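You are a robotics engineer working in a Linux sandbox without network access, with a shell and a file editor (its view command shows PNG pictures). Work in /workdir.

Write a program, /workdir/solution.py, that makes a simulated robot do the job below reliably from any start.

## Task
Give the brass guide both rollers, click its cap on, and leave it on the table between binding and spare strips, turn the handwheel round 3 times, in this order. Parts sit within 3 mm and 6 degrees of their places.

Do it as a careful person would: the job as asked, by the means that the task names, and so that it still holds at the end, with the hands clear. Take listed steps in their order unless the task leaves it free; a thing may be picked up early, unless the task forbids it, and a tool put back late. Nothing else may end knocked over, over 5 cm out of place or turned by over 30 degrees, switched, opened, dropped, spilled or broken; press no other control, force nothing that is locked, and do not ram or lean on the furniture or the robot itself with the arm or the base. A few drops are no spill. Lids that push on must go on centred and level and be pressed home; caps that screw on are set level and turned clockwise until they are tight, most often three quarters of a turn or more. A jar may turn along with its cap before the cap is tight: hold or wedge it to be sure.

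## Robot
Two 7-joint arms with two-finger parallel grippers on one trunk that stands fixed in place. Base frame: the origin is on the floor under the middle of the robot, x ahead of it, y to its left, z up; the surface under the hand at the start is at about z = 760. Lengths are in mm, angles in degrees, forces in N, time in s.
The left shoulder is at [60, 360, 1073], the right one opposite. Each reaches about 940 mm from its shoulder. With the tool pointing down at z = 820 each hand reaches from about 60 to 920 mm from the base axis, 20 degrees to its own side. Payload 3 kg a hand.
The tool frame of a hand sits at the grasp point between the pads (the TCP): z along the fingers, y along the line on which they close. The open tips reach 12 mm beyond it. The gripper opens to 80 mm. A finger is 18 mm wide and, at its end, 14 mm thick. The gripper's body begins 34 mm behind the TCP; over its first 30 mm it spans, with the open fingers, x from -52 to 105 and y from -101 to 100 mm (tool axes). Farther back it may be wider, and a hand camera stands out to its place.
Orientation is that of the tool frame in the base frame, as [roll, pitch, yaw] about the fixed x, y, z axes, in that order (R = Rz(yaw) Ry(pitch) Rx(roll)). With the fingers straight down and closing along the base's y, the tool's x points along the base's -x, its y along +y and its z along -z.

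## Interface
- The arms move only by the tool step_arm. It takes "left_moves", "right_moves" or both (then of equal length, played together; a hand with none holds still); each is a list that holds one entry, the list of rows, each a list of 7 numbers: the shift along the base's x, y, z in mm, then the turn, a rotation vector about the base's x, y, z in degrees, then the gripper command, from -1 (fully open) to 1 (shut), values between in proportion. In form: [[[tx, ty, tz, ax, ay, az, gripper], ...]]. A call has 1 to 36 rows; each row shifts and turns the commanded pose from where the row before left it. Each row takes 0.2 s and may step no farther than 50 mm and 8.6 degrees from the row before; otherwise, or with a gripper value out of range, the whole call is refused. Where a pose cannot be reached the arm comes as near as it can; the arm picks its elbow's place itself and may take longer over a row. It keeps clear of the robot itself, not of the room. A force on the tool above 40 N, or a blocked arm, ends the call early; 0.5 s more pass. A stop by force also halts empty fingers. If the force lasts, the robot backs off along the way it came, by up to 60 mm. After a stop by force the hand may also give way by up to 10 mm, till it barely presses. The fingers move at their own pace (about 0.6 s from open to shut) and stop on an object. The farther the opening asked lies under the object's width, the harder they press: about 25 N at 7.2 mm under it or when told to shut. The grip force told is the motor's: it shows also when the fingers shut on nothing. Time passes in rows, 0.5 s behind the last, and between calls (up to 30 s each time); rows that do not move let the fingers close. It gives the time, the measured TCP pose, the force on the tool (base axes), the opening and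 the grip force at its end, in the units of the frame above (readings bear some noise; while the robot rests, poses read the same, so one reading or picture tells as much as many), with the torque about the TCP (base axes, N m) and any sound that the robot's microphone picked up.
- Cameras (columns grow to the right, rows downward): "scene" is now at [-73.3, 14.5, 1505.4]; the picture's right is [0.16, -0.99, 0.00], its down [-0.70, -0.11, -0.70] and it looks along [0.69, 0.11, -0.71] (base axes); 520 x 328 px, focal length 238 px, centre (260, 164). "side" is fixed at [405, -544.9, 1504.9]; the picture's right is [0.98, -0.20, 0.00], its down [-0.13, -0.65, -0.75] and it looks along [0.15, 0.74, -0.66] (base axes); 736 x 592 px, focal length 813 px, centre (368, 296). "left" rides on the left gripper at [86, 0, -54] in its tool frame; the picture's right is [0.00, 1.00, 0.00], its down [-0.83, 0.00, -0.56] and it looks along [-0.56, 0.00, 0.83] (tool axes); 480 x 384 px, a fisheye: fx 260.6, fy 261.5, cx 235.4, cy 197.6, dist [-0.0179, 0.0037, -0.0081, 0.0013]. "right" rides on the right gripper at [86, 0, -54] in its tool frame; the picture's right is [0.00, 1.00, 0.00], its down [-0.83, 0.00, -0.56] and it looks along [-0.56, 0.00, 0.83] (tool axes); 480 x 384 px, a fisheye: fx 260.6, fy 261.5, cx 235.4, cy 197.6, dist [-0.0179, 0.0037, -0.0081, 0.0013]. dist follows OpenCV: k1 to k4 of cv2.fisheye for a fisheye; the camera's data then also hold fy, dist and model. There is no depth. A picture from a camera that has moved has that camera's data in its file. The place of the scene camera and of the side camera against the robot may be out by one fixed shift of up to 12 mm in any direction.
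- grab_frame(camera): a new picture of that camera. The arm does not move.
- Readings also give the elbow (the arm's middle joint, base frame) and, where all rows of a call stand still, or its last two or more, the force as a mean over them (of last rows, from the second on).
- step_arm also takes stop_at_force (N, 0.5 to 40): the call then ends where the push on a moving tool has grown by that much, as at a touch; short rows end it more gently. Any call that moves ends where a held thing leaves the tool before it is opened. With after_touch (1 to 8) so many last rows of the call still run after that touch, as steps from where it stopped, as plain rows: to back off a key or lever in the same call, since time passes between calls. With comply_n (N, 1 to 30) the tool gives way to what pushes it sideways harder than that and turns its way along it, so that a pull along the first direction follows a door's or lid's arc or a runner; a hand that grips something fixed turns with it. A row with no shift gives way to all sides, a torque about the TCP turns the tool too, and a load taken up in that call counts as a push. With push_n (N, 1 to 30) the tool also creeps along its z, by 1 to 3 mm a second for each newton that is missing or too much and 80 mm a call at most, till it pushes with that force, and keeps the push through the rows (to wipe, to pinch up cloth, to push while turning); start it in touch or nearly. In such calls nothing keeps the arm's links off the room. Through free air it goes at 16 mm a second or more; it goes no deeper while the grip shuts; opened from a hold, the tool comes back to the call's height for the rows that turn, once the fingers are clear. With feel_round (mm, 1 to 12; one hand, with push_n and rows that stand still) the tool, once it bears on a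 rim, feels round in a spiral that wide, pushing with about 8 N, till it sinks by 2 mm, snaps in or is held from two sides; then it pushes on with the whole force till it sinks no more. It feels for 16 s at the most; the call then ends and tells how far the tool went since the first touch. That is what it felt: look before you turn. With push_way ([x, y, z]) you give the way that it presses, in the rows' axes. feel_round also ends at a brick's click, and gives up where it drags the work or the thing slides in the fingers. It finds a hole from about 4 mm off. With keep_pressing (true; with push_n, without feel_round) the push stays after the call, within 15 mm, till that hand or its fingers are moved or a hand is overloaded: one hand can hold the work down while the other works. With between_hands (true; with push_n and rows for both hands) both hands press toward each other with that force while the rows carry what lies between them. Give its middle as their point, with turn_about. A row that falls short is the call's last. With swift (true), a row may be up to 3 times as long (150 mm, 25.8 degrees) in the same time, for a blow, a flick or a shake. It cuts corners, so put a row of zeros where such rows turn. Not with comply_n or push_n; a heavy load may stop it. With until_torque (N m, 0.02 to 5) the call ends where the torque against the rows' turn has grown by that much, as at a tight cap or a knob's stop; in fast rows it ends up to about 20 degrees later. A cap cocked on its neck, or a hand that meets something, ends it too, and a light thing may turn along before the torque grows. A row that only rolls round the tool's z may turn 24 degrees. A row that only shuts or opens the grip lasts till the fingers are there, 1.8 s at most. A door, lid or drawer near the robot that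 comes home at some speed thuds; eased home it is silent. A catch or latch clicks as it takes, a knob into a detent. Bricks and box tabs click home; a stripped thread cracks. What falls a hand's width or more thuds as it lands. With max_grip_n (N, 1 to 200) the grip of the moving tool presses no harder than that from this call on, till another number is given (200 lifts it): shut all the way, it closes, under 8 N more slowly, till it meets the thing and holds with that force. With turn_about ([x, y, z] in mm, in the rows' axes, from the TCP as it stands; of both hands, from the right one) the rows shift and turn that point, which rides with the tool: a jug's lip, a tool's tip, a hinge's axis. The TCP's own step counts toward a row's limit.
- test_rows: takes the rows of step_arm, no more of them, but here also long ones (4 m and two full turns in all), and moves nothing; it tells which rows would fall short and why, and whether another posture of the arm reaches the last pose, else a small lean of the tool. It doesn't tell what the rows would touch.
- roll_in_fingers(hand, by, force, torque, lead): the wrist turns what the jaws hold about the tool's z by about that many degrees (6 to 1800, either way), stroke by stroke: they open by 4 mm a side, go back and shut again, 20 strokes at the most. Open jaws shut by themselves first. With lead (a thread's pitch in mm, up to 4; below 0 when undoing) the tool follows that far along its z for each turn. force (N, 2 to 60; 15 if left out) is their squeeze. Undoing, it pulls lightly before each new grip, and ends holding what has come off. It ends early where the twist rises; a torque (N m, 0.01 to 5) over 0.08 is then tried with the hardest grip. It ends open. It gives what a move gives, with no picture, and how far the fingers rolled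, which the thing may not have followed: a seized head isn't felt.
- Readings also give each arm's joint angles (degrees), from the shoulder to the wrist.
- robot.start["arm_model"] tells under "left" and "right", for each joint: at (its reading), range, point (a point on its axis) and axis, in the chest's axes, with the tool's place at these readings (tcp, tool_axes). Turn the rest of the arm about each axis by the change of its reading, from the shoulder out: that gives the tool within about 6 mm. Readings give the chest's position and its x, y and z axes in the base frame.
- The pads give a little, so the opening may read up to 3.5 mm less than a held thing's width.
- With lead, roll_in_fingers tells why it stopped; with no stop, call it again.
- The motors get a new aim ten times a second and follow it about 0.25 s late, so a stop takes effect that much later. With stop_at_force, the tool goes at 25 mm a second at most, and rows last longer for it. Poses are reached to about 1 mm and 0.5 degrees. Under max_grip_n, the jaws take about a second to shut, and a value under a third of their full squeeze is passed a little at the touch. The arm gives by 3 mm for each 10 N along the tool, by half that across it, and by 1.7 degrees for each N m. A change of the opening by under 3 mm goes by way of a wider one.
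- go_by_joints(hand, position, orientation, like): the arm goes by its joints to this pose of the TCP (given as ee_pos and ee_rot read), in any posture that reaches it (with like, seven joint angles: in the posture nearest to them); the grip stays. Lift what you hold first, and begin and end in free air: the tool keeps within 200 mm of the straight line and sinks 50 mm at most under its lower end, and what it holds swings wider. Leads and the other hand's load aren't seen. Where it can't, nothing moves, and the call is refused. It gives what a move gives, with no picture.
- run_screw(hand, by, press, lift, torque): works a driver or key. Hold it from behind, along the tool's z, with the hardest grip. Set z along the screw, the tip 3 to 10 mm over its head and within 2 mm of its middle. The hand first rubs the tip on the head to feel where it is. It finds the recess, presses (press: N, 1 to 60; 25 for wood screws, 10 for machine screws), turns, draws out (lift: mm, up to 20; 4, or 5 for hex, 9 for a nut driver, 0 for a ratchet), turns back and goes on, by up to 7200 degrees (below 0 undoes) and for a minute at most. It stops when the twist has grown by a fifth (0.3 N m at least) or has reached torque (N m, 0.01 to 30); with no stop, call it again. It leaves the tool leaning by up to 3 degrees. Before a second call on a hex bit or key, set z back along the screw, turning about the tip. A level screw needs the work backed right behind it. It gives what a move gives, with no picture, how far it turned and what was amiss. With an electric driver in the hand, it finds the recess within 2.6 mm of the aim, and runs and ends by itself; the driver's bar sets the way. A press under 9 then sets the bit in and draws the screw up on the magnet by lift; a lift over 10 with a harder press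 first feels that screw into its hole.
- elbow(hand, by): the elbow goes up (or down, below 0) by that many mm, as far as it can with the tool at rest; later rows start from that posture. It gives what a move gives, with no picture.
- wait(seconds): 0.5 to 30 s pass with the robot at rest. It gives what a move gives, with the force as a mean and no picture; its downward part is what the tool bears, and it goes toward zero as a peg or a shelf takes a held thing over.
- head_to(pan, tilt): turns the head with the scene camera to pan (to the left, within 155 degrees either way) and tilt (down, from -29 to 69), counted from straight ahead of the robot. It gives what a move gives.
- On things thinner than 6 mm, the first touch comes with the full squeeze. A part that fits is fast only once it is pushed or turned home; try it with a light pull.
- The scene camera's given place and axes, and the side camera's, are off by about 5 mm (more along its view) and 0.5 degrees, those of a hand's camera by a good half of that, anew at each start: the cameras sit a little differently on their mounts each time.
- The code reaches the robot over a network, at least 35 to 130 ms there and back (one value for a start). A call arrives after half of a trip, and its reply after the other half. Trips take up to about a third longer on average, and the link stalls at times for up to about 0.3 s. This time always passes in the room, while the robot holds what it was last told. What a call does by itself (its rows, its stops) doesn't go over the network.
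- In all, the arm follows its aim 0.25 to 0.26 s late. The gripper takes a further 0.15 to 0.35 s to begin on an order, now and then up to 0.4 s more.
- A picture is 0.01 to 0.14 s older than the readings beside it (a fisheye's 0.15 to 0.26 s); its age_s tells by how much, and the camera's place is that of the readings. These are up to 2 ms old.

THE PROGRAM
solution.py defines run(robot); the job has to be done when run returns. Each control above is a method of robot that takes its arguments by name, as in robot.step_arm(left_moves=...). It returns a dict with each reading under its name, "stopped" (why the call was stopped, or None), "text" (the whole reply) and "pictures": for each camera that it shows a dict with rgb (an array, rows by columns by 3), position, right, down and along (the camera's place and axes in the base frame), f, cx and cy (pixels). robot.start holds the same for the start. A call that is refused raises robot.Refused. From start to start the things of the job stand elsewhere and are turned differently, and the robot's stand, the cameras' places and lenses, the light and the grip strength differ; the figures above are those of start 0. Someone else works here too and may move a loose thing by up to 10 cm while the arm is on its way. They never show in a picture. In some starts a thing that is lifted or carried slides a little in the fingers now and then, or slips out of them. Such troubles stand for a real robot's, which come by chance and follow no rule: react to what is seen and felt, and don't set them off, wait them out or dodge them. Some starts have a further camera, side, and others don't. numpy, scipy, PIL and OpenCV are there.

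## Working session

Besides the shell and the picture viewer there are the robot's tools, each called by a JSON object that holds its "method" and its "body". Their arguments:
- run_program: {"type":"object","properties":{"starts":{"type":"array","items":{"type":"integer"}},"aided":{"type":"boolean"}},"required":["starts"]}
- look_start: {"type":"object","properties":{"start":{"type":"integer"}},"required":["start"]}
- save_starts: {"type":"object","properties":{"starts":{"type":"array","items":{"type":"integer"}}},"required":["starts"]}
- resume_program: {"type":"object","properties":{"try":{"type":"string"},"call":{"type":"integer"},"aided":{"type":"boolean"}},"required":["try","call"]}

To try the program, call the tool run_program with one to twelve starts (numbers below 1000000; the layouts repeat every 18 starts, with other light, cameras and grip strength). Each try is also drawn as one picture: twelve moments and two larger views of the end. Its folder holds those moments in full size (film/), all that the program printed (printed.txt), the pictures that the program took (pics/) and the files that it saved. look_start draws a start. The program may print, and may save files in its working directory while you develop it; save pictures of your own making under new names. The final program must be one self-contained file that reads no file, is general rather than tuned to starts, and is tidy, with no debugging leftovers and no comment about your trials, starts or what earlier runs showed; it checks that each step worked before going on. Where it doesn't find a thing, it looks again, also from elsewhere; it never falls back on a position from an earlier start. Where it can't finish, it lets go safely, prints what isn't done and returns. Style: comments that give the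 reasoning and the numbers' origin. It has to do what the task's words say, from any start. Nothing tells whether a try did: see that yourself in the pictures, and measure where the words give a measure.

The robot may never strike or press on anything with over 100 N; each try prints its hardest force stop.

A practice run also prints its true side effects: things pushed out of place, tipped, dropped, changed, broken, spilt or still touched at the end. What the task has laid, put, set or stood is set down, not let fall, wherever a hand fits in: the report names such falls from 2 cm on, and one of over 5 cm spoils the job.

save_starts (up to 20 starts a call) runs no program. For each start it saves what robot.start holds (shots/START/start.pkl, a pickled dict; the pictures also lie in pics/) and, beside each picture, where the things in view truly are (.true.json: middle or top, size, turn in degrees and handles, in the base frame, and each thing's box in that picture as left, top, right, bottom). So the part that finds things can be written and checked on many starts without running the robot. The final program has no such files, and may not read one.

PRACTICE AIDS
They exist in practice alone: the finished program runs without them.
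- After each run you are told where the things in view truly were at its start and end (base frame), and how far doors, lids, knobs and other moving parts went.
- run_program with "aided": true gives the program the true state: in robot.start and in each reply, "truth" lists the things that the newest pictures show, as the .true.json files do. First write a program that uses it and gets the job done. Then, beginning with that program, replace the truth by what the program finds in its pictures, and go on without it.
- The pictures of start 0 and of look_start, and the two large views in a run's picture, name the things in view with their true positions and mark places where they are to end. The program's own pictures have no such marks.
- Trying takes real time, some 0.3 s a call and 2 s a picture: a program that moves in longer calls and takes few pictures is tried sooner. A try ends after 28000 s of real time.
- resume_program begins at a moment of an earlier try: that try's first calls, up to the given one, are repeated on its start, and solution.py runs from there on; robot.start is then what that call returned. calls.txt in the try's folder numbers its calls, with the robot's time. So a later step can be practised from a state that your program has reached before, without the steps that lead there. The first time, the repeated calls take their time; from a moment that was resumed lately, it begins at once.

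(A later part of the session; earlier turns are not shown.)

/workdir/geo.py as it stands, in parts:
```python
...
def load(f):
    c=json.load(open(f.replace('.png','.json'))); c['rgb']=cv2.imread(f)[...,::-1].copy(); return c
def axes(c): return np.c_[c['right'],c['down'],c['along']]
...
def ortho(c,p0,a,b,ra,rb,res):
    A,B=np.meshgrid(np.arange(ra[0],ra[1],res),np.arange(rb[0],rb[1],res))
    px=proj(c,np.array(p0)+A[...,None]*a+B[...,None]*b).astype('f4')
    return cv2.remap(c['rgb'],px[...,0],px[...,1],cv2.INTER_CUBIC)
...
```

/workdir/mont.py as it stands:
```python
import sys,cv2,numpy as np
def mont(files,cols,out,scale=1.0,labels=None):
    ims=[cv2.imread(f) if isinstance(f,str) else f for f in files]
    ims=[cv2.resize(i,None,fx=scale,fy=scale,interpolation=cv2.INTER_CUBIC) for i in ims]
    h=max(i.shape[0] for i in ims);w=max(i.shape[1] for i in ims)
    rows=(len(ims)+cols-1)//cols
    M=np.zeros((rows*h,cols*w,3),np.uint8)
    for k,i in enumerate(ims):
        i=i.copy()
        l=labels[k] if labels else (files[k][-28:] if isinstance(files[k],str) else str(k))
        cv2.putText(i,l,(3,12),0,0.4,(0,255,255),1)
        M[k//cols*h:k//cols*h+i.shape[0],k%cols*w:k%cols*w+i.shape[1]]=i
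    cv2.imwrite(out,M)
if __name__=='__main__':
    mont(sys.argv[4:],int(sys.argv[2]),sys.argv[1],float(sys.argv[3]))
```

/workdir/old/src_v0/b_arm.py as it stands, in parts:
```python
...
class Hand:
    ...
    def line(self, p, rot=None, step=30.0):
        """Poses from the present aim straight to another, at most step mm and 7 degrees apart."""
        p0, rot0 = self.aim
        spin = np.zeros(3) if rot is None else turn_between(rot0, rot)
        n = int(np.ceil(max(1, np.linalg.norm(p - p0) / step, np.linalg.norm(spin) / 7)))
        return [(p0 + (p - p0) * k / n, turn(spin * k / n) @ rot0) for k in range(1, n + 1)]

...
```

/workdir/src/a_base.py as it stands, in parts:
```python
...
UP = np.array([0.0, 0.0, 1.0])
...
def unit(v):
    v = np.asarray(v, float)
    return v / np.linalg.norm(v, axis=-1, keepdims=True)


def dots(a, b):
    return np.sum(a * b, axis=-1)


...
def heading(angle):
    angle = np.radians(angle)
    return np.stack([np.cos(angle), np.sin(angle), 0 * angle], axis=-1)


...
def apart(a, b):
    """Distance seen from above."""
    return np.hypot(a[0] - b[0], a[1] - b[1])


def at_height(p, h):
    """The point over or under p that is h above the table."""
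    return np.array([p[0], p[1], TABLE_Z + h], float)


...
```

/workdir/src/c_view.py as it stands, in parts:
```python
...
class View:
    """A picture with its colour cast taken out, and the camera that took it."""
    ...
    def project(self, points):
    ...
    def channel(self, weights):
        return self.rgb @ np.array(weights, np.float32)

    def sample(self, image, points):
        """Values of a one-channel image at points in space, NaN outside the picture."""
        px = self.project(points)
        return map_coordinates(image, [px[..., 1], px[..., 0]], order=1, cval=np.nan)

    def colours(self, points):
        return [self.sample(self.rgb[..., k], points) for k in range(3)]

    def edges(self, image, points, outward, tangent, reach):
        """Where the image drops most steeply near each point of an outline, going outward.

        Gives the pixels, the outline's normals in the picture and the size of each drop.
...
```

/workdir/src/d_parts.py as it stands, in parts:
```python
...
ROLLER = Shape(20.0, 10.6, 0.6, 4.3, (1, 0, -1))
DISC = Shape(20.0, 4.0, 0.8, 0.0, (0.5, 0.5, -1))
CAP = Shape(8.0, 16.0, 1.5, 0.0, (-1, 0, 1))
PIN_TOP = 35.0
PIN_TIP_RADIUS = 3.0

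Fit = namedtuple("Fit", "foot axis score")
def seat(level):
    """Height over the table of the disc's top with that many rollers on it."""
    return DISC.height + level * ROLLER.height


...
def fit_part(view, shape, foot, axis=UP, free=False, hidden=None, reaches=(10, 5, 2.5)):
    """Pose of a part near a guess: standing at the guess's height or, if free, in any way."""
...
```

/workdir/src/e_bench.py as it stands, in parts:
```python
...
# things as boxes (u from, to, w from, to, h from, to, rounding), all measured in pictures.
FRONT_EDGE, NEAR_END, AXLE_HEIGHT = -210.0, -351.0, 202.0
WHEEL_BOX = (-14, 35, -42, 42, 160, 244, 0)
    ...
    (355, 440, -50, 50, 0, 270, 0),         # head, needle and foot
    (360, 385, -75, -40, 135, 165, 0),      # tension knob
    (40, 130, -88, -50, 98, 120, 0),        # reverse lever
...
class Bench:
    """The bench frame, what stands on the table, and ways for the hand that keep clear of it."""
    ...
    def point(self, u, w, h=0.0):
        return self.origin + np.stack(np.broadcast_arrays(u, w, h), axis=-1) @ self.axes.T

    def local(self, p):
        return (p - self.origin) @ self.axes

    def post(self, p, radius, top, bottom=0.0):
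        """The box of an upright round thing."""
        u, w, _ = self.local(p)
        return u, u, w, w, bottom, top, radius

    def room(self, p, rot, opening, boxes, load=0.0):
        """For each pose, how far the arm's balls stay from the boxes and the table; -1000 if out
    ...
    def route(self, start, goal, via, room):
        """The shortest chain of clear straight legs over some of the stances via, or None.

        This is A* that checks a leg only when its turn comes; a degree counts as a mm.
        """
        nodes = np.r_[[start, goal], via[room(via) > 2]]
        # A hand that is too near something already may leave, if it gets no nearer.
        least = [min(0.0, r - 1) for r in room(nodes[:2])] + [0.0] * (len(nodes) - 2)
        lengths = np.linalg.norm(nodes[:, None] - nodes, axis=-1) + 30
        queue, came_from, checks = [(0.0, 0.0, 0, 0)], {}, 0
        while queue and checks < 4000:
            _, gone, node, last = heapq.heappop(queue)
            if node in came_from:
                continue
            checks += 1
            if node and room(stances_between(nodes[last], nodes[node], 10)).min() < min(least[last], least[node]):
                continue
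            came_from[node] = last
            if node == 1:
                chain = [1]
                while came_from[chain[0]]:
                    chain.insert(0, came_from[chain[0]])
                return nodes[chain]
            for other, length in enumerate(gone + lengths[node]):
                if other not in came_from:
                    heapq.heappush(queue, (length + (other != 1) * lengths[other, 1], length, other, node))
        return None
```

{"method": "run_program", "body": {"starts": [23,27,35], "aided": true}}

```text
start 23: the program crashed; ended at 38 s after 23 calls; force stops 0; side effects: oil can is still touched; picture: runs/009_start23/film.png
truly, at the start (base frame, mm): table between binding and spare strips top [820.0, 297.0, 760.0], turned -135.0 degrees; brass guide middle [542.0, 62.0, 777.0], turned -137.0 degrees; guide roller middle [498.0, 13.0, 765.0], turned -138.0 degrees; guide roller middle [544.0, -109.0, 765.0], turned -153.0 degrees; guide cap middle [622.0, -68.0, 768.0], turned -112.0 degrees; handwheel middle [663.0, -51.0, 962.0], turned to 0.0 degrees (shut 0.0, open 360.0); speed dial middle [674.0, 17.0, 1037.0], turned to 0.0 degrees (shut -90.0, open 90.0); counter reset button middle [704.0, 40.0, 1025.0], slid to -0.0 (shut 0.0, open 3.0); stitch length dial middle [678.0, 51.0, 928.0], turned to -15.0 degrees (shut -105.0, open 105.0); needle lamp switch middle [800.0, 94.0, 1015.0], turned to -40.0 degrees (shut -40.0, open 40.0); bobbin winder spindle middle [736.0, -8.0, 1014.0], turned to 0.0 degrees (shut 0.0, open 360.0); bobbin winder latch middle [717.0, -34.0, 1020.0], turned to -35.0 degrees (shut -35.0, open 10.0); reverse lever middle [673.0, 52.0, 868.0], turned to -0.0 degrees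 (shut 0.0, open 25.0); upper tension knob middle [881.0, 250.0, 1010.0], turned to 0.0 degrees (shut -150.0, open 150.0); oil can middle [516.0, -290.0, 853.0], turned -35.0 degrees; red thread cone middle [725.0, -322.0, 890.0], turned -135.0 degrees
truly, at the end (base frame, mm): table between binding and spare strips top [820.0, 297.0, 760.0], turned -135.0 degrees; brass guide middle [542.0, 62.0, 777.0], turned -137.0 degrees; guide roller middle [498.0, 13.0, 765.0], turned -138.0 degrees; guide roller middle [544.0, -109.0, 765.0], turned -153.0 degrees; guide cap middle [622.0, -68.0, 768.0], turned -112.0 degrees; handwheel middle [663.0, -51.0, 962.0], turned to 0.0 degrees (shut 0.0, open 360.0); empty bobbin middle [624.0, -157.0, 768.0], turned -135.0 degrees; white bobbin middle [649.0, -126.0, 768.0], turned -135.0 degrees; bobbin tray middle [636.0, -170.0, 768.0], turned -129.0 degrees; red bobbin middle [653.0, -178.0, 768.0], turned -135.0 degrees; bobbin winder latch middle [717.0, -34.0, 1020.0], turned to -35.0 degrees (shut -35.0, open 10.0); black bobbin middle [675.0, -148.0, 768.0], turned -135.0 degrees; white tailor's chalk middle [565.0, -24.0, 763.0], turned -115.0 degrees; stitch length dial middle [678.0, 51.0, 928.0], turned to -15.0 degrees (shut -105.0, open 105.0); speed dial middle [674.0, 17.0, 1037.0], turned to 0.0 degrees (shut -90.0, open 90.0); reverse lever middle [673.0, 52.0, 868.0], turned to -0.0 degrees (shut 0.0, open 25.0)
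truly, parts that move: handwheel turns from 0 (shut) to 360 (open) degrees: 0 at the start, 0 to 0 on the way, 0 at the end; speed dial turns from -90 (shut) to 90 (open) degrees: 0 at the start, 0 to 0 on the way, 0 at the end; counter reset button slides from 0 (shut) to 3 (open) mm: -0 at the start, -0 to -0 on the way, -0 at the end; stitch length dial turns from -105 (shut) to 105 (open) degrees: -15 at the start, -15 to -15 on the way, -15 at the end; needle lamp switch turns from -40 (shut) to 40 (open) degrees: -40 at the start, -40 to -40 on the way, -40 at the end; bobbin winder spindle turns from 0 (shut) to 360 (open) degrees: 0 at the start, 0 to 0 on the way, 0 at the end; bobbin winder latch turns from -35 (shut) to 10 (open) degrees: -35 at the start, -35 to -35 on the way, -35 at the end; reverse lever turns from 0 (shut) to 25 (open) degrees: -0 at the start, -0 to -0 on the way, -0 at the end
[-120. -200.  170.] 135 -12 room [115.] legs 1 [22.8, 3.8, 20.4, 141.7, -2.3, 23.0, 0.0]
[  60. -200.  170.] 135 -12 room [109.] legs 1 [10.6, 9.0, 13.5, 134.0, 4.9, 26.4, -25.5]
[ 330. -190.  120.] 165 -12 room [65.] legs 1 [3.0, 34.8, 0.6, 101.3, 3.9, 32.3, -14.7]
[-75. -10. 230.] 45 40 room [47.] legs 3 [37.6, 36.5, 16.2, 82.7, -51.4, 75.4, -63.6]
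[-110.  -10.  160.] 45 75 room [-43.] legs 1 Traceback (most recent call last):
  File "<frozen runpy>", line 203, in _run_module_as_main
  File "<frozen runpy>", line 88, in _run_code
  File "solution.py", line 558, in run
    travel(B.point(-110,-10,160),45,75); snap('W2')
    ~~~~~~^^^^^^^^^^^^^^^^^^^^^^^^^^^^^
  File "solution.py", line 550, in travel
    for x in r: H.go(x,rest=1)
                ~~~~^^^^^^^^^^
  File "solution.py", line 213, in go
    self.must_follow(self.way_to(stance, step), rest)
    ~~~~~~~~~~~~~~~~^^^^^^^^^^^^^^^^^^^^^^^^^^^^^^^^^
  File "solution.py", line 207, in must_follow
    raise Trouble(stopped)
<run_path>.Trouble: stopped in row 7 (left hand): the arm was blocked (hand on something outside); the commanded pose is now the measured one

start 27: the program crashed; ended at 37 s after 23 calls; force stops 0; side effects: none; picture: runs/009_start27/film.png
truly, at the start (base frame, mm): table between binding and spare strips top [926.0, 333.0, 760.0], turned -135.0 degrees; brass guide middle [727.0, 133.0, 777.0], turned 174.0 degrees; guide roller middle [605.0, 39.0, 765.0], turned -146.0 degrees; guide roller middle [564.0, -12.0, 765.0], turned -152.0 degrees; guide cap middle [622.0, -54.0, 768.0], turned -138.0 degrees; handwheel middle [769.0, -16.0, 962.0], turned to 0.0 degrees (shut 0.0, open 360.0); speed dial middle [780.0, 53.0, 1037.0], turned to 0.0 degrees (shut -90.0, open 90.0); bobbin winder latch middle [823.0, 1.0, 1020.0], turned to -35.0 degrees (shut -35.0, open 10.0); counter reset button middle [810.0, 75.0, 1025.0], slid to -0.0 (shut 0.0, open 3.0); bobbin winder spindle middle [842.0, 28.0, 1014.0], turned to 0.0 degrees (shut 0.0, open 360.0); stitch button middle [829.0, 94.0, 1025.0], slid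 to -0.0 (shut 0.0, open 3.0); oil can middle [622.0, -254.0, 853.0], turned -35.0 degrees; stitch length dial middle [784.0, 86.0, 928.0], turned to -15.0 degrees (shut -105.0, open 105.0); red thread cone middle [831.0, -286.0, 890.0], turned -135.0 degrees; marker pen middle [501.0, -122.0, 769.0], turned 169.0 degrees; marker cap middle [493.0, -172.0, 768.0], turned 169.0 degrees
truly, at the end (base frame, mm): brass guide middle [727.0, 133.0, 777.0], turned 174.0 degrees; guide roller middle [605.0, 39.0, 765.0], turned -146.0 degrees; guide roller middle [564.0, -12.0, 765.0], turned -152.0 degrees; guide cap middle [622.0, -54.0, 768.0], turned -138.0 degrees; handwheel middle [769.0, -16.0, 962.0], turned to 0.0 degrees (shut 0.0, open 360.0); empty bobbin middle [730.0, -121.0, 768.0], turned -135.0 degrees; white bobbin middle [755.0, -90.0, 768.0], turned -135.0 degrees; bobbin tray middle [742.0, -134.0, 768.0], turned -129.0 degrees; red bobbin middle [759.0, -143.0, 768.0], turned -135.0 degrees; bobbin winder latch middle [823.0, 1.0, 1020.0], turned to -35.0 degrees (shut -35.0, open 10.0); black bobbin middle [781.0, -113.0, 768.0], turned -135.0 degrees; white tailor's chalk middle [671.0, 12.0, 763.0], turned -115.0 degrees; stitch length dial middle [784.0, 86.0, 928.0], turned to -15.0 degrees (shut -105.0, open 105.0); speed dial middle [780.0, 53.0, 1037.0], turned to 0.0 degrees (shut -90.0, open 90.0); reverse lever middle [779.0, 87.0, 868.0], turned to -0.0 degrees (shut 0.0, open 25.0); bobbin winder spindle middle [842.0, 28.0, 1014.0], turned to 0.0 degrees (shut 0.0, open 360.0)
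truly, parts that move: handwheel turns from 0 (shut) to 360 (open) degrees: 0 at the start, 0 to 0 on the way, 0 at the end; speed dial turns from -90 (shut) to 90 (open) degrees: 0 at the start, 0 to 0 on the way, 0 at the end; bobbin winder latch turns from -35 (shut) to 10 (open) degrees: -35 at the start, -35 to -35 on the way, -35 at the end; counter reset button slides from 0 (shut) to 3 (open) mm: -0 at the start, -0 to -0 on the way, -0 at the end; bobbin winder spindle turns from 0 (shut) to 360 (open) degrees: 0 at the start, 0 to 0 on the way, 0 at the end; stitch button slides from 0 (shut) to 3 (open) mm: -0 at the start, -0 to -0 on the way, -0 at the end; stitch length dial turns from -105 (shut) to 105 (open) degrees: -15 at the start, -15 to -15 on the way, -15 at the end; reverse lever turns from 0 (shut) to 25 (open) degrees: -0 at the start, -0 to -0 on the way, -0 at the end
[-120. -200.  170.] 135 -12 room [115.] legs 1 [13.7, 12.7, 19.6, 129.4, -3.6, 26.9, -9.7]
[  60. -200.  170.] 135 -12 room [109.] legs 1 [1.6, 21.7, 16.0, 115.5, -0.1, 33.1, -29.1]
[ 330. -190.  120.] 165 -12 room [65.] legs 1 [-2.1, 54.7, 3.7, 65.8, 0.4, 48.0, -15.5]
[-75. -10. 230.] 45 40 room [47.] legs 3 [33.5, 47.5, 13.7, 65.0, -52.5, 74.9, -74.5]
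[-110.  -10.  160.] 45 75 room [-43.] legs 1 Traceback (most recent call last):
  File "<frozen runpy>", line 203, in _run_module_as_main
  File "<frozen runpy>", line 88, in _run_code
  File "solution.py", line 558, in run
    travel(B.point(-110,-10,160),45,75); snap('W2')
    ~~~~~~^^^^^^^^^^^^^^^^^^^^^^^^^^^^^
  File "solution.py", line 550, in travel
    for x in r: H.go(x,rest=1)
                ~~~~^^^^^^^^^^
  File "solution.py", line 213, in go
    self.must_follow(self.way_to(stance, step), rest)
    ~~~~~~~~~~~~~~~~^^^^^^^^^^^^^^^^^^^^^^^^^^^^^^^^^
  File "solution.py", line 207, in must_follow
    raise Trouble(stopped)
<run_path>.Trouble: stopped in row 7 (left hand): the arm was blocked (hand on something outside); the commanded pose is now the measured one

start 35: the program crashed; ended at 38 s after 23 calls; force stops 0; side effects: oil can is still touched; picture: runs/009_start35/film.png
truly, at the start (base frame, mm): table between binding and spare strips top [820.0, 439.0, 760.0], turned -135.0 degrees; brass guide middle [607.0, 240.0, 777.0], turned -118.0 degrees; guide roller middle [526.0, 166.0, 765.0], turned -133.0 degrees; guide roller middle [454.0, 116.0, 765.0], turned -136.0 degrees; guide cap middle [488.0, 47.0, 768.0], turned -134.0 degrees; handwheel middle [663.0, 90.0, 962.0], turned to 0.0 degrees (shut 0.0, open 360.0); speed dial middle [674.0, 159.0, 1037.0], turned to 0.0 degrees (shut -90.0, open 90.0); counter reset button middle [704.0, 181.0, 1025.0], slid to -0.0 (shut 0.0, open 3.0); stitch button middle [723.0, 200.0, 1025.0], slid to -0.0 (shut 0.0, open 3.0); red thread cone middle [725.0, -180.0, 890.0], turned -135.0 degrees; bobbin winder latch middle [717.0, 107.0, 1020.0], turned to -35.0 degrees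 (shut -35.0, open 10.0); bobbin winder spindle middle [736.0, 134.0, 1014.0], turned to 0.0 degrees (shut 0.0, open 360.0); stitch length dial middle [678.0, 192.0, 928.0], turned to -15.0 degrees (shut -105.0, open 105.0); needle lamp switch middle [800.0, 236.0, 1015.0], turned to -40.0 degrees (shut -40.0, open 40.0); oil can middle [516.0, -148.0, 853.0], turned -35.0 degrees; reverse lever middle [673.0, 193.0, 868.0], turned to -0.0 degrees (shut 0.0, open 25.0)
truly, at the end (base frame, mm): table between binding and spare strips top [820.0, 439.0, 760.0], turned -135.0 degrees; brass guide middle [607.0, 240.0, 777.0], turned -118.0 degrees; guide roller middle [526.0, 166.0, 765.0], turned -133.0 degrees; guide roller middle [454.0, 116.0, 765.0], turned -136.0 degrees; guide cap middle [488.0, 47.0, 768.0], turned -134.0 degrees; handwheel middle [663.0, 90.0, 962.0], turned to 0.0 degrees (shut 0.0, open 360.0); empty bobbin middle [624.0, -15.0, 768.0], turned -135.0 degrees; white bobbin middle [649.0, 16.0, 768.0], turned -135.0 degrees; bobbin tray middle [636.0, -28.0, 768.0], turned -129.0 degrees; red bobbin middle [653.0, -37.0, 768.0], turned -135.0 degrees; bobbin winder latch middle [717.0, 107.0, 1020.0], turned to -35.0 degrees (shut -35.0, open 10.0); black bobbin middle [675.0, -7.0, 768.0], turned -135.0 degrees; white tailor's chalk middle [564.0, 118.0, 763.0], turned -115.0 degrees; stitch length dial middle [678.0, 192.0, 928.0], turned to -15.0 degrees (shut -105.0, open 105.0); speed dial middle [674.0, 159.0, 1037.0], turned to 0.0 degrees (shut -90.0, open 90.0); reverse lever middle [673.0, 193.0, 868.0], turned to -0.0 degrees (shut 0.0, open 25.0)
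truly, parts that move: handwheel turns from 0 (shut) to 360 (open) degrees: 0 at the start, 0 to 0 on the way, 0 at the end; speed dial turns from -90 (shut) to 90 (open) degrees: 0 at the start, 0 to 0 on the way, 0 at the end; counter reset button slides from 0 (shut) to 3 (open) mm: -0 at the start, -0 to -0 on the way, -0 at the end; stitch button slides from 0 (shut) to 3 (open) mm: -0 at the start, -0 to -0 on the way, -0 at the end; bobbin winder latch turns from -35 (shut) to 10 (open) degrees: -35 at the start, -35 to -35 on the way, -35 at the end; bobbin winder spindle turns from 0 (shut) to 360 (open) degrees: 0 at the start, 0 to 0 on the way, 0 at the end; stitch length dial turns from -105 (shut) to 105 (open) degrees: -15 at the start, -15 to -15 on the way, -15 at the end; needle lamp switch turns from -40 (shut) to 40 (open) degrees: -40 at the start, -40 to -40 on the way, -40 at the end
[-120. -200.  170.] 135 -12 room [115.] legs 1 [14.3, -9.2, 16.7, 156.7, 15.7, 21.3, -28.2]
[  60. -200.  170.] 135 -12 room [109.] legs 1 [4.8, 2.9, 4.7, 141.3, 15.1, 26.9, -48.6]
[ 330. -190.  120.] 165 -12 room [65.] legs 1 [-3.2, 35.7, -5.6, 99.6, 14.2, 34.5, -33.4]
[-75. -10. 230.] 45 40 room [47.] legs 3 [26.1, 18.7, 14.4, 110.3, -53.2, 60.7, -64.2]
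[-110.  -10.  160.] 45 75 room [-43.] legs 1 Traceback (most recent call last):
  File "<frozen runpy>", line 203, in _run_module_as_main
  File "<frozen runpy>", line 88, in _run_code
  File "solution.py", line 558, in run
    travel(B.point(-110,-10,160),45,75); snap('W2')
    ~~~~~~^^^^^^^^^^^^^^^^^^^^^^^^^^^^^
  File "solution.py", line 550, in travel
    for x in r: H.go(x,rest=1)
                ~~~~^^^^^^^^^^
  File "solution.py", line 213, in go
    self.must_follow(self.way_to(stance, step), rest)
    ~~~~~~~~~~~~~~~~^^^^^^^^^^^^^^^^^^^^^^^^^^^^^^^^^
  File "solution.py", line 207, in must_follow
    raise Trouble(stopped)
<run_path>.Trouble: stopped in row 7 (left hand): the arm was blocked; the commanded pose is now the measured one
```

```bash
cd /workdir; python3 - <<'EOF'
import pickle,cv2
from mont import mont
ims=[];lab=[]
for n in (23,27,35):
    S=pickle.load(open(f'runs/009_start{n}/shots.pkl','rb'))
    for s in S:
        if s[0] in('A2','C-120','gap','W1'): ims.append(s[3]['rgb'][...,::-1].copy()); lab.append(f'{n} {s[0]}')
mont(ims,4,'v/a.png',0.8,lab)
EOF
```

```text
(no output)
```

View /workdir/v/a.png

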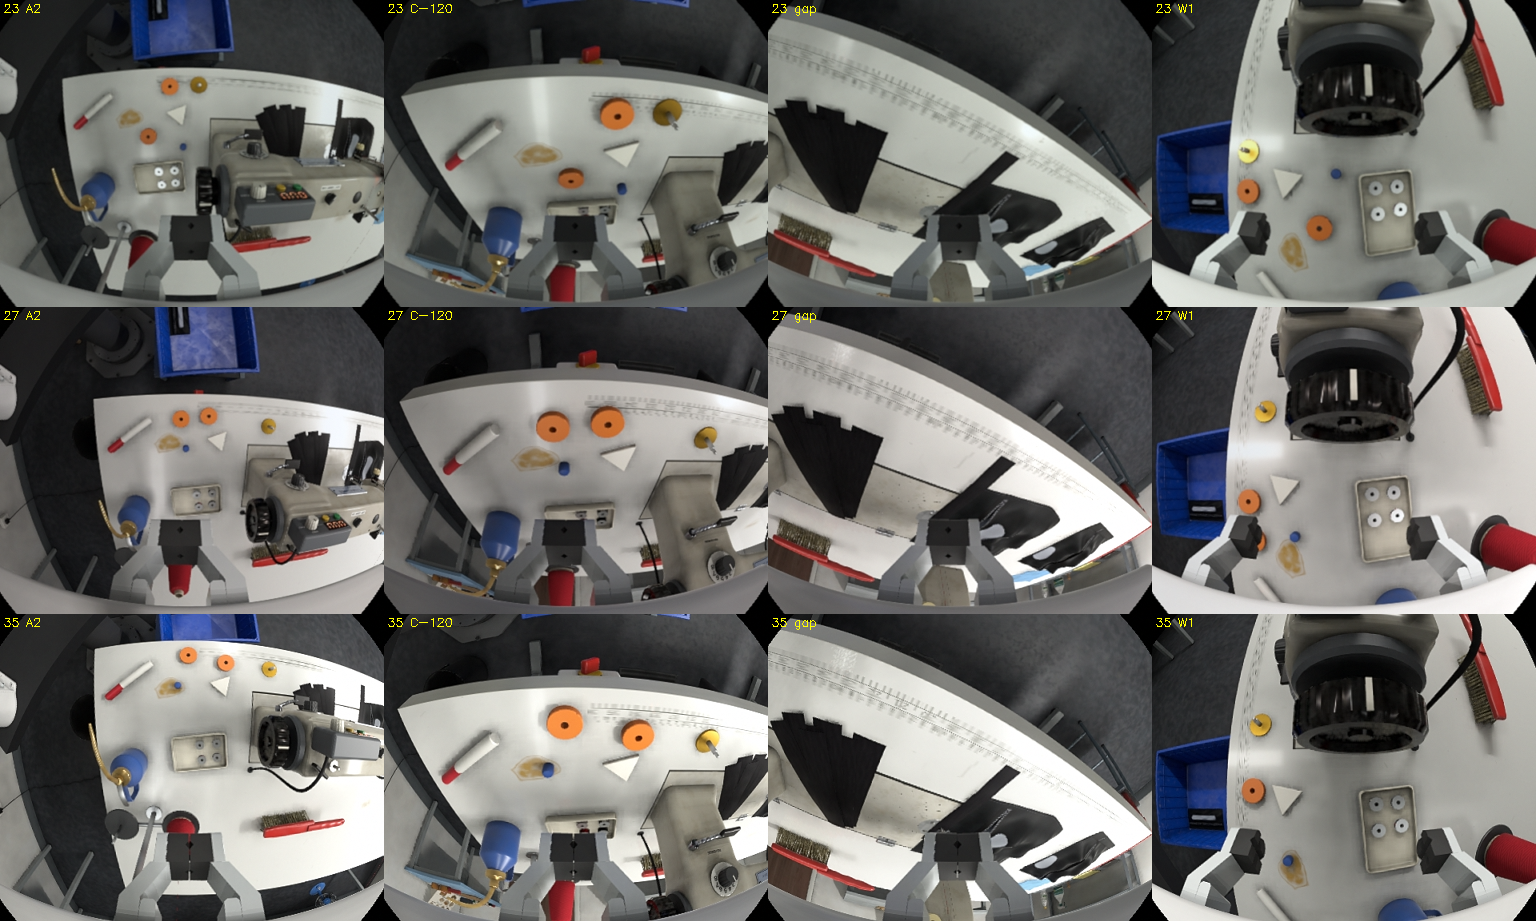

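```bash
cd /workdir; python3 - <<'EOF'
s=open('src/c_view.py').read()
s=s.replace('''    def colours(self, points):
        return [self.sample(self.rgb[..., k], points) for k in range(3)]
''','''    def colours(self, points):
        """Red, green and blue at points in space, NaN outside the picture."""
        px = self.project(points)
        return [map_coordinates(self.rgb[..., k], [px[..., 1], px[..., 0]], order=1, cval=np.nan)
                for k in range(3)]
''').replace('''    def sample(self, image, points):
        """Values of a one-channel image at points in space, NaN outside the picture."""
        px = self.project(points)
        return map_coordinates(image, [px[..., 1], px[..., 0]], order=1, cval=np.nan)

''','')
open('src/c_view.py','w').write(s)
s=open('src/e_bench.py').read()
s=s.replace("(360, 385, -75, -40, 135, 165, 0),      # tension knob","(355, 385, -75, -40, 135, 265, 0),      # tension knobs")
s=s.replace('''        least = [min(0.0, r - 1) for r in room(nodes[:2])] + [0.0] * (len(nodes) - 2)
''','''        least = [min(0.0, room(nodes[:1])[0] - 1)] + [0.0] * (len(nodes) - 1)
''').replace("min() < min(least[last], least[node]):","min() < least[last]:").replace('''        nodes = np.r_[[start, goal], via[room(via) > 2]]
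''','''        if room(goal[None])[0] < 0:
            return None
        nodes = np.r_[[start, goal], via[room(via) > 2]]
''')
s+='''def find_bench(view):
    """The bench frame from the table's near corner, white against the floor; None if unseen."""
    cell = 3.0
    grid = np.stack(np.meshgrid(*[np.arange(-600, 600, cell)] * 2, [0]), axis=-1)[:, :, 0]
    grid = grid + at_height(view.origin, 0)
    # The median takes out printed lines; the logarithm makes an edge in shadow count as much.
    grey = np.log(view.colours(grid)[0] + 0.15).astype(np.float32)
    slope = np.stack(np.gradient(cv2.medianBlur(np.nan_to_num(grey), 5))[::-1], axis=-1)
    strong = (np.linalg.norm(slope, axis=-1) > 0.1) & (cv2.erode(np.isfinite(grey).astype(np.uint8),
                                                                np.ones((9, 9))) > 0)
    spots, slope = grid[strong][:, :2], slope[strong]

    def best_line(inward):
        """Votes for the straight edge that is bright on its inward side, and its offset."""
        facing = unit(slope) @ inward > 0.95
        votes, offsets = np.histogram(spots[facing] @ inward, np.arange(-2000, 2000, cell),
                                      weights=slope[facing] @ inward)
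        k = gaussian_filter1d(votes, 1).argmax()
        return votes[k - 1:k + 2].sum(), offsets[k] + cell / 2

    # Both edges of the corner face the robot, and the front edge runs off to the left.
    lines = [(yaw, best_line(heading(yaw)[:2]), best_line(heading(yaw - 90)[:2]))
             for yaw in np.arange(0, 90, 0.5)]
    yaw, (_, end), (_, front) = max(lines, key=lambda line: line[1][0] * line[2][0])
    origin = (end - NEAR_END) * heading(yaw) + (front - FRONT_EDGE) * heading(yaw - 90)
    return fit_bench(view, Bench(at_height(origin, 0), yaw))


def fit_bench(view, bench):
    """Fit a rough bench frame to the table's edges; None if they or the black wheel are not there."""
    along_front, along_end = np.arange(NEAR_END + 10, 250, 8), np.arange(FRONT_EDGE + 10, 30, 5)
    u = np.r_[along_front, [NEAR_END] * len(along_end)]
    w = np.r_[[FRONT_EDGE] * len(along_front), along_end]
    inward = np.where((w == FRONT_EDGE)[:, None], bench.axes[:, 1], bench.axes[:, 0])
    pixels, normals, drop = view.edges(view.channel((1, 0, 0)), bench.point(u, w), -inward,
                                       np.cross(UP, inward), 6)
    used = np.nan_to_num(drop) > 0.15

    def moved(x):
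        return Bench(bench.origin + [x[0], x[1], 0], bench.yaw + x[2])

    def misses(x):
        return dots(view.project(moved(x).point(u, w)) - pixels, normals)[used]

    if used[:len(along_front)].mean() < 0.4 or used[len(along_front):].mean() < 0.4:
        return None
    x = least_squares(misses, np.zeros(3), loss="cauchy", f_scale=0.5).x
    rim = moved(x).point(-2, np.linspace(-30, 30, 13), AXLE_HEIGHT + 25)
    dark = np.nan_to_num(view.colours(rim)[0], nan=1) < 0.3
    return moved(x) if np.mean(abs(misses(x)) < 1) > 0.7 and dark.mean() > 0.6 else None


'''
open('src/e_bench.py','w').write(s)
EOF
cat > t4.py <<'EOF'
from t3 import *
import pickle,geo
from mont import mont
piv={23:(661.2,-53),27:(767.3,-17.7),35:(661.2,88.4)}
ims=[]
for n in piv:
    S={s[0]:s for s in pickle.load(open(f'runs/009_start{n}/shots.pkl','rb'))}
    for k in ('A','A2','C-120'):
        t=time.time(); b=find_bench(View(S[k][3])); print(n,k,b and (np.round(b.origin[:2]-piv[n],1),round(b.yaw,2)),round(time.time()-t,2))
    b=Bench(at_height(piv[n],0),45.)
    for k in ('A2','C-120'):
        im=geo.ortho(S[k][3],b.point(-266,0,0),b.axes[:,1],-UP,(-60,180),(-210,10),0.6)
        ims.append(geo.grid(im,(-60,180),(-210,10),0.6,20))
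mont(ims,3,'v/a.png')
EOF
python3 t4.py
```

```text
23 A None 0.37
23 A2 None 0.33
23 C-120 None 0.22
27 A None 0.3
27 A2 None 0.27
27 C-120 None 0.25
35 A (array([-10.1, -10.2]), np.float64(44.7)) 0.31
35 A2 (array([ -9.7, -10.2]), np.float64(44.7)) 0.32
35 C-120 None 0.21
```

View /workdir/v/a.png

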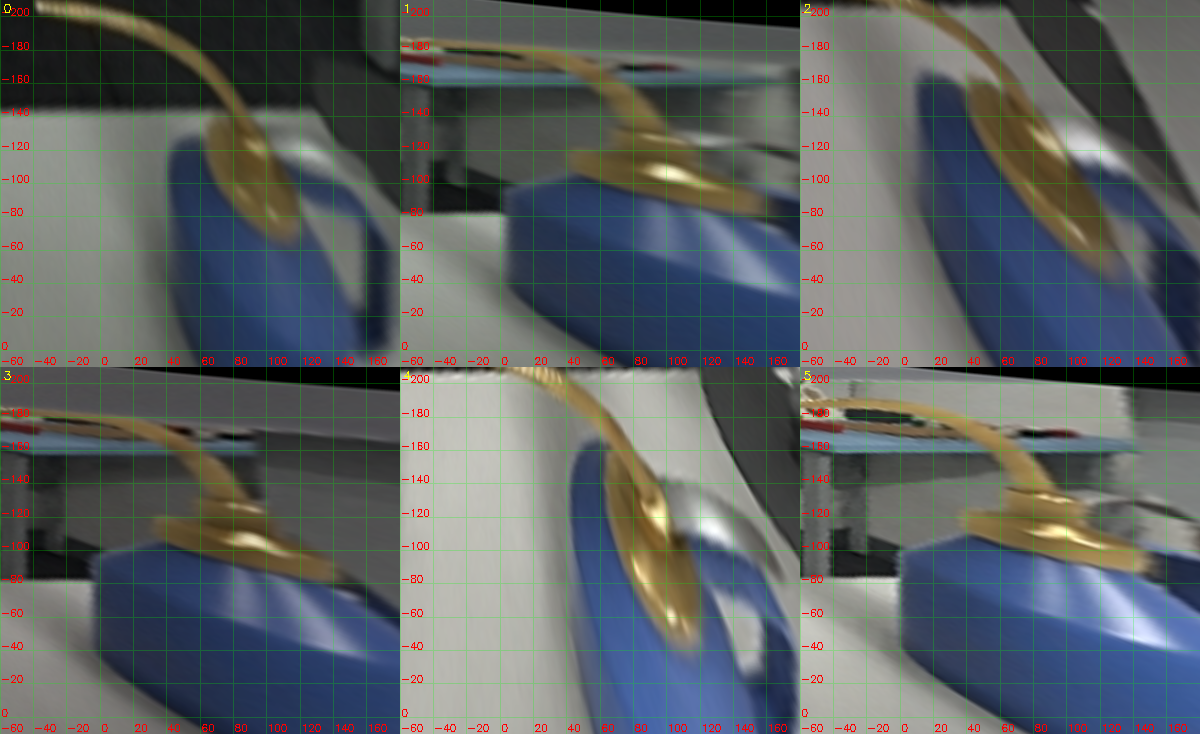

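```bash
cd /workdir; sed -i 's/NEAR_END, AXLE_HEIGHT = -210.0, -351.0/NEAR_END, AXLE_HEIGHT = -210.0, -365.0/' src/e_bench.py; sed -i 's/b.point(-266,0,0),b.axes\[:,1\],-UP,(-60,180)/b.point(-265,93,0),heading(145),-UP,(-80,160)/; s/geo.grid(im,(-60,180)/geo.grid(im,(-80,160)/' t4.py; python3 t4.py
```

```text
23 A (array([ 2. , -0.8]), np.float64(44.97)) 0.3
23 A2 (array([ 2.1, -0.8]), np.float64(44.96)) 0.29
23 C-120 None 0.21
27 A (array([-2.2,  0.5]), np.float64(45.05)) 0.25
27 A2 None 0.26
27 C-120 None 0.21
35 A (array([-0.2, -0.4]), np.float64(44.7)) 0.35
35 A2 (array([ 0.2, -0.3]), np.float64(44.7)) 0.32
35 C-120 None 0.23
```

View /workdir/v/a.png

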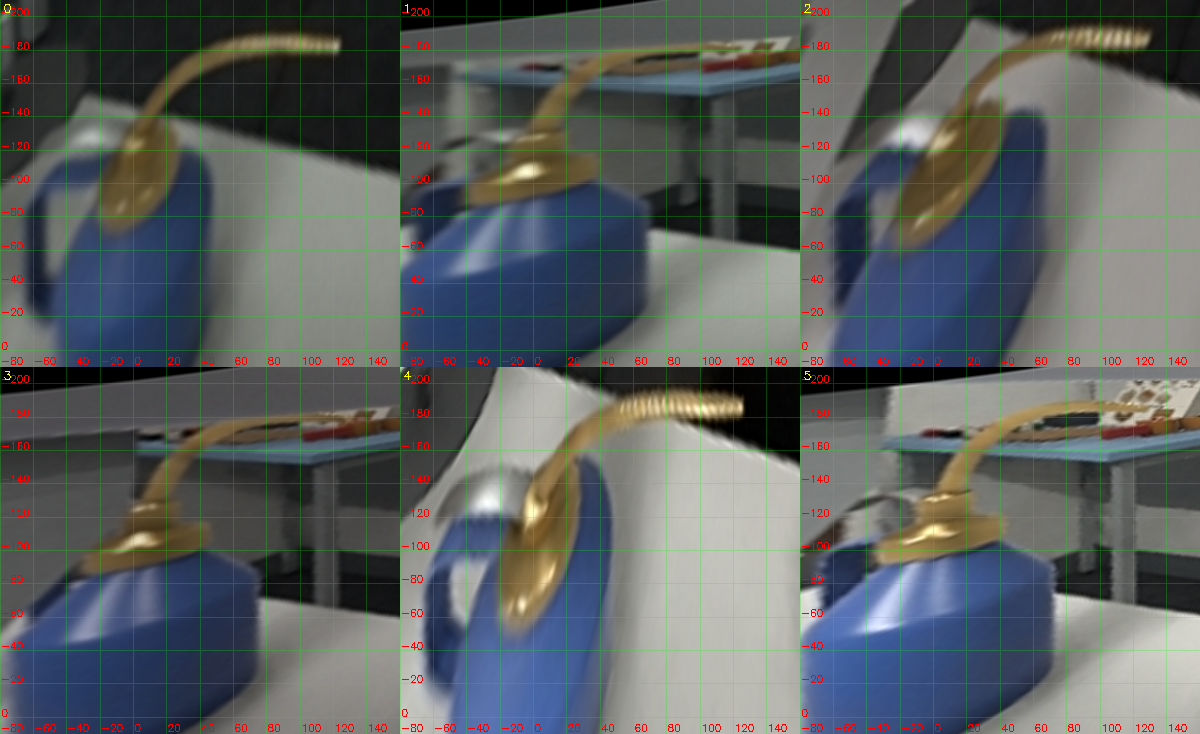

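```bash
cd /workdir; cat > src/f_find.py <<'EOF'
# ------------------------------------------------------------------------------ finding things

# A thing on the table. The guide's level counts what is on it: two rollers, then the cap.
Part = namedtuple("Part", "kind foot level score")

# The oil can's spout as (reach, height), and its body's radius and height.
SPOUT = np.array([(10, 148), (20, 162), (40, 177), (60, 183), (80, 183), (100, 183), (122, 183)])
CAN_RADIUS, CAN_HEIGHT = 40.0, 130.0


def shape_of(kind, level=0):
    if kind == "guide":
        return ROLLER._replace(bore=0.0, height=seat(min(level, 2))) if level else DISC
    return ROLLER if kind == "roller" else CAP


def coloured(view, points, colour):
    """Which points look orange, brass, blue or black.

    With green counted from blue to red, the rollers lie at 0.38, brass at 0.73, red things at 0.
    """
    r, g, b = (np.nan_to_num(c, nan=1.0) for c in view.colours(points))
    if colour == "black":
        return np.maximum(r, b) < 0.25
    if colour == "blue":
        return b - r > np.maximum(0.3 * b, 0.04)
    green = (g - b) / np.maximum(r - b, 1e-3)
    low, high = (0.18, 0.55) if colour == "orange" else (0.55, 1.1)
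    return (r - b > np.maximum(0.35 * r, 0.06)) & (green > low) & (green < high)


def patches(view, bench, colour, h, least):
    """Middles of the patches of a colour that are at least that wide, drawn on the level h."""
    cell = 1.5
    u, w = np.meshgrid(np.arange(NEAR_END, 520, cell), np.arange(FRONT_EDGE, 260, cell))
    points = bench.point(u, w, h)
    mask = cv2.morphologyEx(coloured(view, points, colour).astype(np.uint8), cv2.MORPH_CLOSE,
                            np.ones((3, 3)))
    # Filling the outlines takes in bores, pins and glare; the deepest spots then part things
    # that touch each other in the picture.
    cv2.drawContours(mask, cv2.findContours(mask, cv2.RETR_EXTERNAL, cv2.CHAIN_APPROX_NONE)[0], -1, 1, -1)
    depth = cell * cv2.distanceTransform(mask, cv2.DIST_L2, 5)
    found = []
    while depth.max() > least / 2 and len(found) < 8:
        spot = np.unravel_index(depth.argmax(), depth.shape)
        near = np.hypot(u - u[spot], w - w[spot]) < 1.6 * depth[spot]
        found.append((at_height(points[near & (depth > 0.8 * depth[spot])].mean(axis=0), 0), 2 * depth[spot]))
        depth[near] = 0
    return found


def find_parts(view, bench, hidden=None):
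    """The rollers, the guide and the cap that stand on the table in a picture."""
    kinds = {"orange": (8, [("roller", 0), ("guide", 1), ("guide", 2)]),
             "brass": (3, [("guide", 0)]), "blue": (8, [("cap", 0)])}
    parts = []
    for colour, (h, guesses) in kinds.items():
        size = 2 * shape_of(*guesses[0]).radius
        for middle, width in patches(view, bench, colour, h, 0.45 * size):
            if width < 1.8 * size:
                fits = [examine(view, Part(kind, middle, level, 0), hidden) for kind, level in guesses]
                parts.append(max(fits, key=lambda part: part.score))
    parts.sort(key=lambda part: -part.score)
    # A cap on the guide, or a sliver of the disc under a roller, is not a thing of its own.
    return [part for k, part in enumerate(parts)
            if part.score > 0.7 and all(apart(part.foot, other.foot) > 20 for other in parts[:k])]


def examine(view, part, hidden=None):
    """The part with its place refined from a picture, and how well it fits there."""
    fit = fit_part(view, shape_of(part.kind, part.level), part.foot, hidden=hidden)
    level = part.level
    if level >= 2:
        crown = fit.foot + (CAP_SEAT + CAP.height - 3) * UP + 4 * heading(np.arange(0, 360, 30))
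        level = 3 if coloured(view, crown, "blue").mean() > 0.5 else 2
    return Part(part.kind, fit.foot, level, fit.score)


def find_can(view, bench):
    """Boxes round the oil can, whose spout reaches out to where the wrist works; None if unseen."""
    for middle, width in patches(view, bench, "blue", 50, CAN_RADIUS):
        # The brass lid hides part of the body, so its middle is searched along with the spout.
        shifts = np.array(list(itertools.product(range(-24, 25, 4), range(-24, 25, 4), [0])))
        arcs = SPOUT[:, :1] * heading(np.arange(0, 360, 3))[:, None] + SPOUT[:, 1:] * UP
        lid = 105 * UP + 16 * heading(np.arange(0, 360, 45))
        feet = middle + shifts[:, None, None]
        score = (coloured(view, feet + arcs, "brass").mean(axis=-1)
                 + coloured(view, feet + lid, "brass").mean(axis=-1))
        if score.max() > 1.3:
            shift, arc = np.nonzero(score > score.max() - 0.01)
            foot, spout = middle + shifts[shift].mean(axis=0), arcs[arc[len(arc) // 2]]
            return ([bench.post(foot, CAN_RADIUS, CAN_HEIGHT)]
                    + [bench.post(foot + p, 12, p[2] + 5, p[2] - 12) for p in spout])
    return None


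def find_gap(view, bench):
    """The spot on the table between the spare strips and the binding; None if they are unseen.

    Both are black. Coming from the column, the spare strips are the first wide black stretch in
    front of the bed, and the binding, which sticks out farther, is the next black thing.
    """
    u = np.arange(100.0, 520.0)
    runs = []
    for w in (-100, -140):
        black = coloured(view, bench.point(u[:, None], w + np.arange(-4, 5, 2), 3), "black").mean(axis=1) > 0.5
        steps = np.flatnonzero(np.diff(np.r_[0, black, 0])).reshape(-1, 2)
        runs.append([(u[a], u[b - 1]) for a, b in steps if b - a > 10])
    for (_, spare), (binding, _) in zip(runs[0], runs[0][1:]):
        # The binding must show on the outer line as well, and the gap take the guide with 10 mm
        # to spare on each side.
        if binding - spare > 60 and any(abs(start - binding) < 15 for start, _ in runs[1]):
            # The spare strips end short of that line, so the free table's middle lies nearer the binding.
            return bench.point(binding - min(50, (binding - spare) / 2), -140)
    return None


EOF
python3 - <<'EOF'
s=open('/workdir/src/d_parts.py').read()
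s=s.replace("PIN_TOP = 35.0\nPIN_TIP_RADIUS = 3.0\n","PIN_TOP, CAP_SEAT = 35.0, 26.5\n")
open('/workdir/src/d_parts.py','w').write(s)
EOF
cat > t4.py <<'EOF'
from t3 import *
import pickle,geo
from mont import mont
piv={23:(661.2,-53),27:(767.3,-17.7),35:(661.2,88.4)}
for n in piv:
    S={s[0]:s for s in pickle.load(open(f'runs/009_start{n}/shots.pkl','rb'))}
    b=find_bench(View(S['A'][3]))
    for k in ('A','A2'):
        t=time.time(); c=find_can(View(S[k][3]),b); print(n,k,c and (np.round(c[0][:3:2]),np.round(c[-1][:3:2])),round(time.time()-t,2))
    for k in ('A','A2','C-120','C60','W1'):
        t=time.time(); P=find_parts(View(S[k][3]),b); print('  ',k,[(p.kind,p.level,np.round(p.foot[:2]).tolist(),round(float(p.score),2)) for p in P],round(time.time()-t,2))
    for k in ('A','gap','C60'):
        g=find_gap(View(S[k][3]),b); print('  gap',k,g is not None and b.local(g).round(1))
EOF
python3 t4.py
```

```text
23 A (array([-268.,   90.]), array([-281.,  -31.])) 0.14
23 A2 (array([-266.,   88.]), array([-298.,  -30.])) 0.12
   A [('roller', 0, [496.0, 12.0], 1.0), ('roller', 0, [542.0, -110.0], 1.0), ('guide', 0, [540.0, 62.0], 1.0), ('cap', 0, [620.0, -68.0], 1.0), ('guide', 0, [899.0, 43.0], 0.98), ('guide', 0, [538.0, -395.0], 0.93), ('guide', 1, [946.0, 56.0], 0.76), ('cap', 0, [566.0, -350.0], 0.76)] 0.91
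   A2 [('roller', 0, [496.0, 12.0], 1.0), ('roller', 0, [541.0, -110.0], 1.0), ('guide', 0, [540.0, 62.0], 1.0), ('guide', 0, [899.0, 44.0], 1.0), ('cap', 0, [620.0, -68.0], 1.0), ('guide', 0, [538.0, -395.0], 0.95), ('guide', 2, [970.0, 81.0], 0.86), ('cap', 0, [567.0, -356.0], 0.74), ('cap', 0, [509.0, -357.0], 0.71)] 1.54
   C-120 [('cap', 0, [620.0, -67.0], 1.0), ('guide', 1, [541.0, -107.0], 0.95), ('guide', 0, [541.0, 63.0], 0.95), ('roller', 0, [497.0, 13.0], 0.9)] 0.93
   C60 [('cap', 0, [621.0, -68.0], 1.0), ('guide', 1, [542.0, -107.0], 0.95), ('guide', 0, [541.0, 62.0], 0.95), ('roller', 0, [497.0, 13.0], 0.95)] 0.99
   W1 [('roller', 0, [543.0, -110.0], 1.0), ('guide', 0, [542.0, 63.0], 1.0), ('cap', 0, [622.0, -68.0], 1.0), ('guide', 1, [498.0, 13.0], 0.93), ('cap', 0, [445.0, 24.0], 0.86), ('cap', 0, [566.0, -307.0], 0.71), ('cap', 0, [410.0, 9.0], 0.71)] 0.98
  gap A False
  gap gap [ 346. -140.    0.]
  gap C60 False
27 A (array([-270.,   85.]), array([-282.,  -36.])) 0.12
27 A2 (array([-269.,   86.]), array([-281.,  -35.])) 0.12
   A [('roller', 0, [598.0, 39.0], 1.0), ('roller', 0, [557.0, -12.0], 1.0), ('guide', 0, [720.0, 133.0], 1.0), ('cap', 0, [616.0, -54.0], 1.0), ('guide', 0, [665.0, -348.0], 0.9), ('cap', 0, [707.0, -362.0], 0.81), ('guide', 0, [634.0, -396.0], 0.76), ('guide', 0, [1120.0, 119.0], 0.71), ('cap', 0, [627.0, -325.0], 0.71)] 1.73
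   A2 [('roller', 0, [557.0, -12.0], 1.0), ('roller', 0, [597.0, 39.0], 1.0), ('guide', 0, [720.0, 133.0], 1.0), ('cap', 0, [616.0, -54.0], 1.0), ('guide', 0, [665.0, -348.0], 0.95), ('cap', 0, [707.0, -362.0], 0.83), ('guide', 0, [632.0, -396.0], 0.81), ('guide', 2, [1199.0, 155.0], 0.76), ('guide', 0, [1119.0, 118.0], 0.71), ('cap', 0, [626.0, -325.0], 0.71)] 1.78
   C-120 [('cap', 0, [616.0, -53.0], 1.0), ('guide', 0, [719.0, 132.0], 0.95), ('roller', 0, [558.0, -12.0], 0.95), ('roller', 0, [598.0, 38.0], 0.93)] 0.73
   C60 [('roller', 0, [559.0, -11.0], 0.98), ('cap', 0, [617.0, -52.0], 0.98), ('roller', 0, [600.0, 39.0], 0.97), ('guide', 0, [720.0, 133.0], 0.95)] 0.68
   W1 [('guide', 0, [726.0, 141.0], 1.0), ('cap', 0, [621.0, -47.0], 1.0), ('cap', 0, [551.0, 63.0], 0.93), ('guide', 1, [604.0, 45.0], 0.9), ('cap', 0, [565.0, 78.0], 0.71)] 0.96
  gap A False
  gap gap [ 344. -140.    0.]
  gap C60 False
35 A (array([-266.,   92.]), array([-292.,  -27.])) 0.12
35 A2 (array([-266.,   92.]), array([-292.,  -27.])) 0.12
   A [('roller', 0, [450.0, 118.0], 1.0), ('roller', 0, [524.0, 169.0], 1.0), ('guide', 0, [606.0, 244.0], 1.0), ('cap', 0, [485.0, 49.0], 1.0), ('guide', 0, [537.0, -218.0], 0.93), ('cap', 0, [566.0, -186.0], 0.76)] 0.75
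   A2 [('roller', 0, [451.0, 118.0], 1.0), ('roller', 0, [524.0, 169.0], 1.0), ('guide', 0, [606.0, 244.0], 1.0), ('cap', 0, [485.0, 49.0], 1.0), ('guide', 0, [537.0, -217.0], 0.88), ('cap', 0, [568.0, -194.0], 0.74), ('cap', 0, [506.0, -190.0], 0.74)] 0.74
   C-120 [('cap', 0, [487.0, 48.0], 1.0), ('guide', 0, [609.0, 244.0], 0.98), ('roller', 0, [452.0, 117.0], 0.95), ('roller', 0, [526.0, 168.0], 0.93)] 0.8
   C60 [('roller', 0, [449.0, 116.0], 1.0), ('cap', 0, [484.0, 46.0], 1.0), ('guide', 0, [605.0, 243.0], 0.95), ('roller', 0, [523.0, 166.0], 0.95)] 0.71
   W1 [('guide', 0, [607.0, 247.0], 1.0), ('cap', 0, [486.0, 49.0], 1.0), ('roller', 0, [524.0, 170.0], 0.88), ('cap', 0, [447.0, 172.0], 0.83)] 0.73
  gap A False
  gap gap [ 348. -140.    0.]
  gap C60 False
```

```bash
cd /workdir; cat > t5.py <<'EOF'
from t3 import *
import pickle,geo
from mont import mont
piv={23:(661.2,-53),27:(767.3,-17.7),35:(661.2,88.4)}
ims=[]
for n in (23,35):
    S={s[0]:s for s in pickle.load(open(f'runs/009_start{n}/shots.pkl','rb'))}
    b=Bench(at_height(piv[n],0),45.)
    im=geo.ortho(S['gap'][3],b.point(0,0,1),b.axes[:,0],b.axes[:,1],(180,480),(-230,-30),0.5)
    im=geo.grid(im,(180,480),(-230,-30),0.5,20); cv2.rectangle(im,(int((324-180)*2),100),(int((396-180)*2),280),(255,0,255),1); ims.append(im)
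mont(ims,2,'v/a.png')
EOF
python3 t5.py
```

```text
(no output)
```

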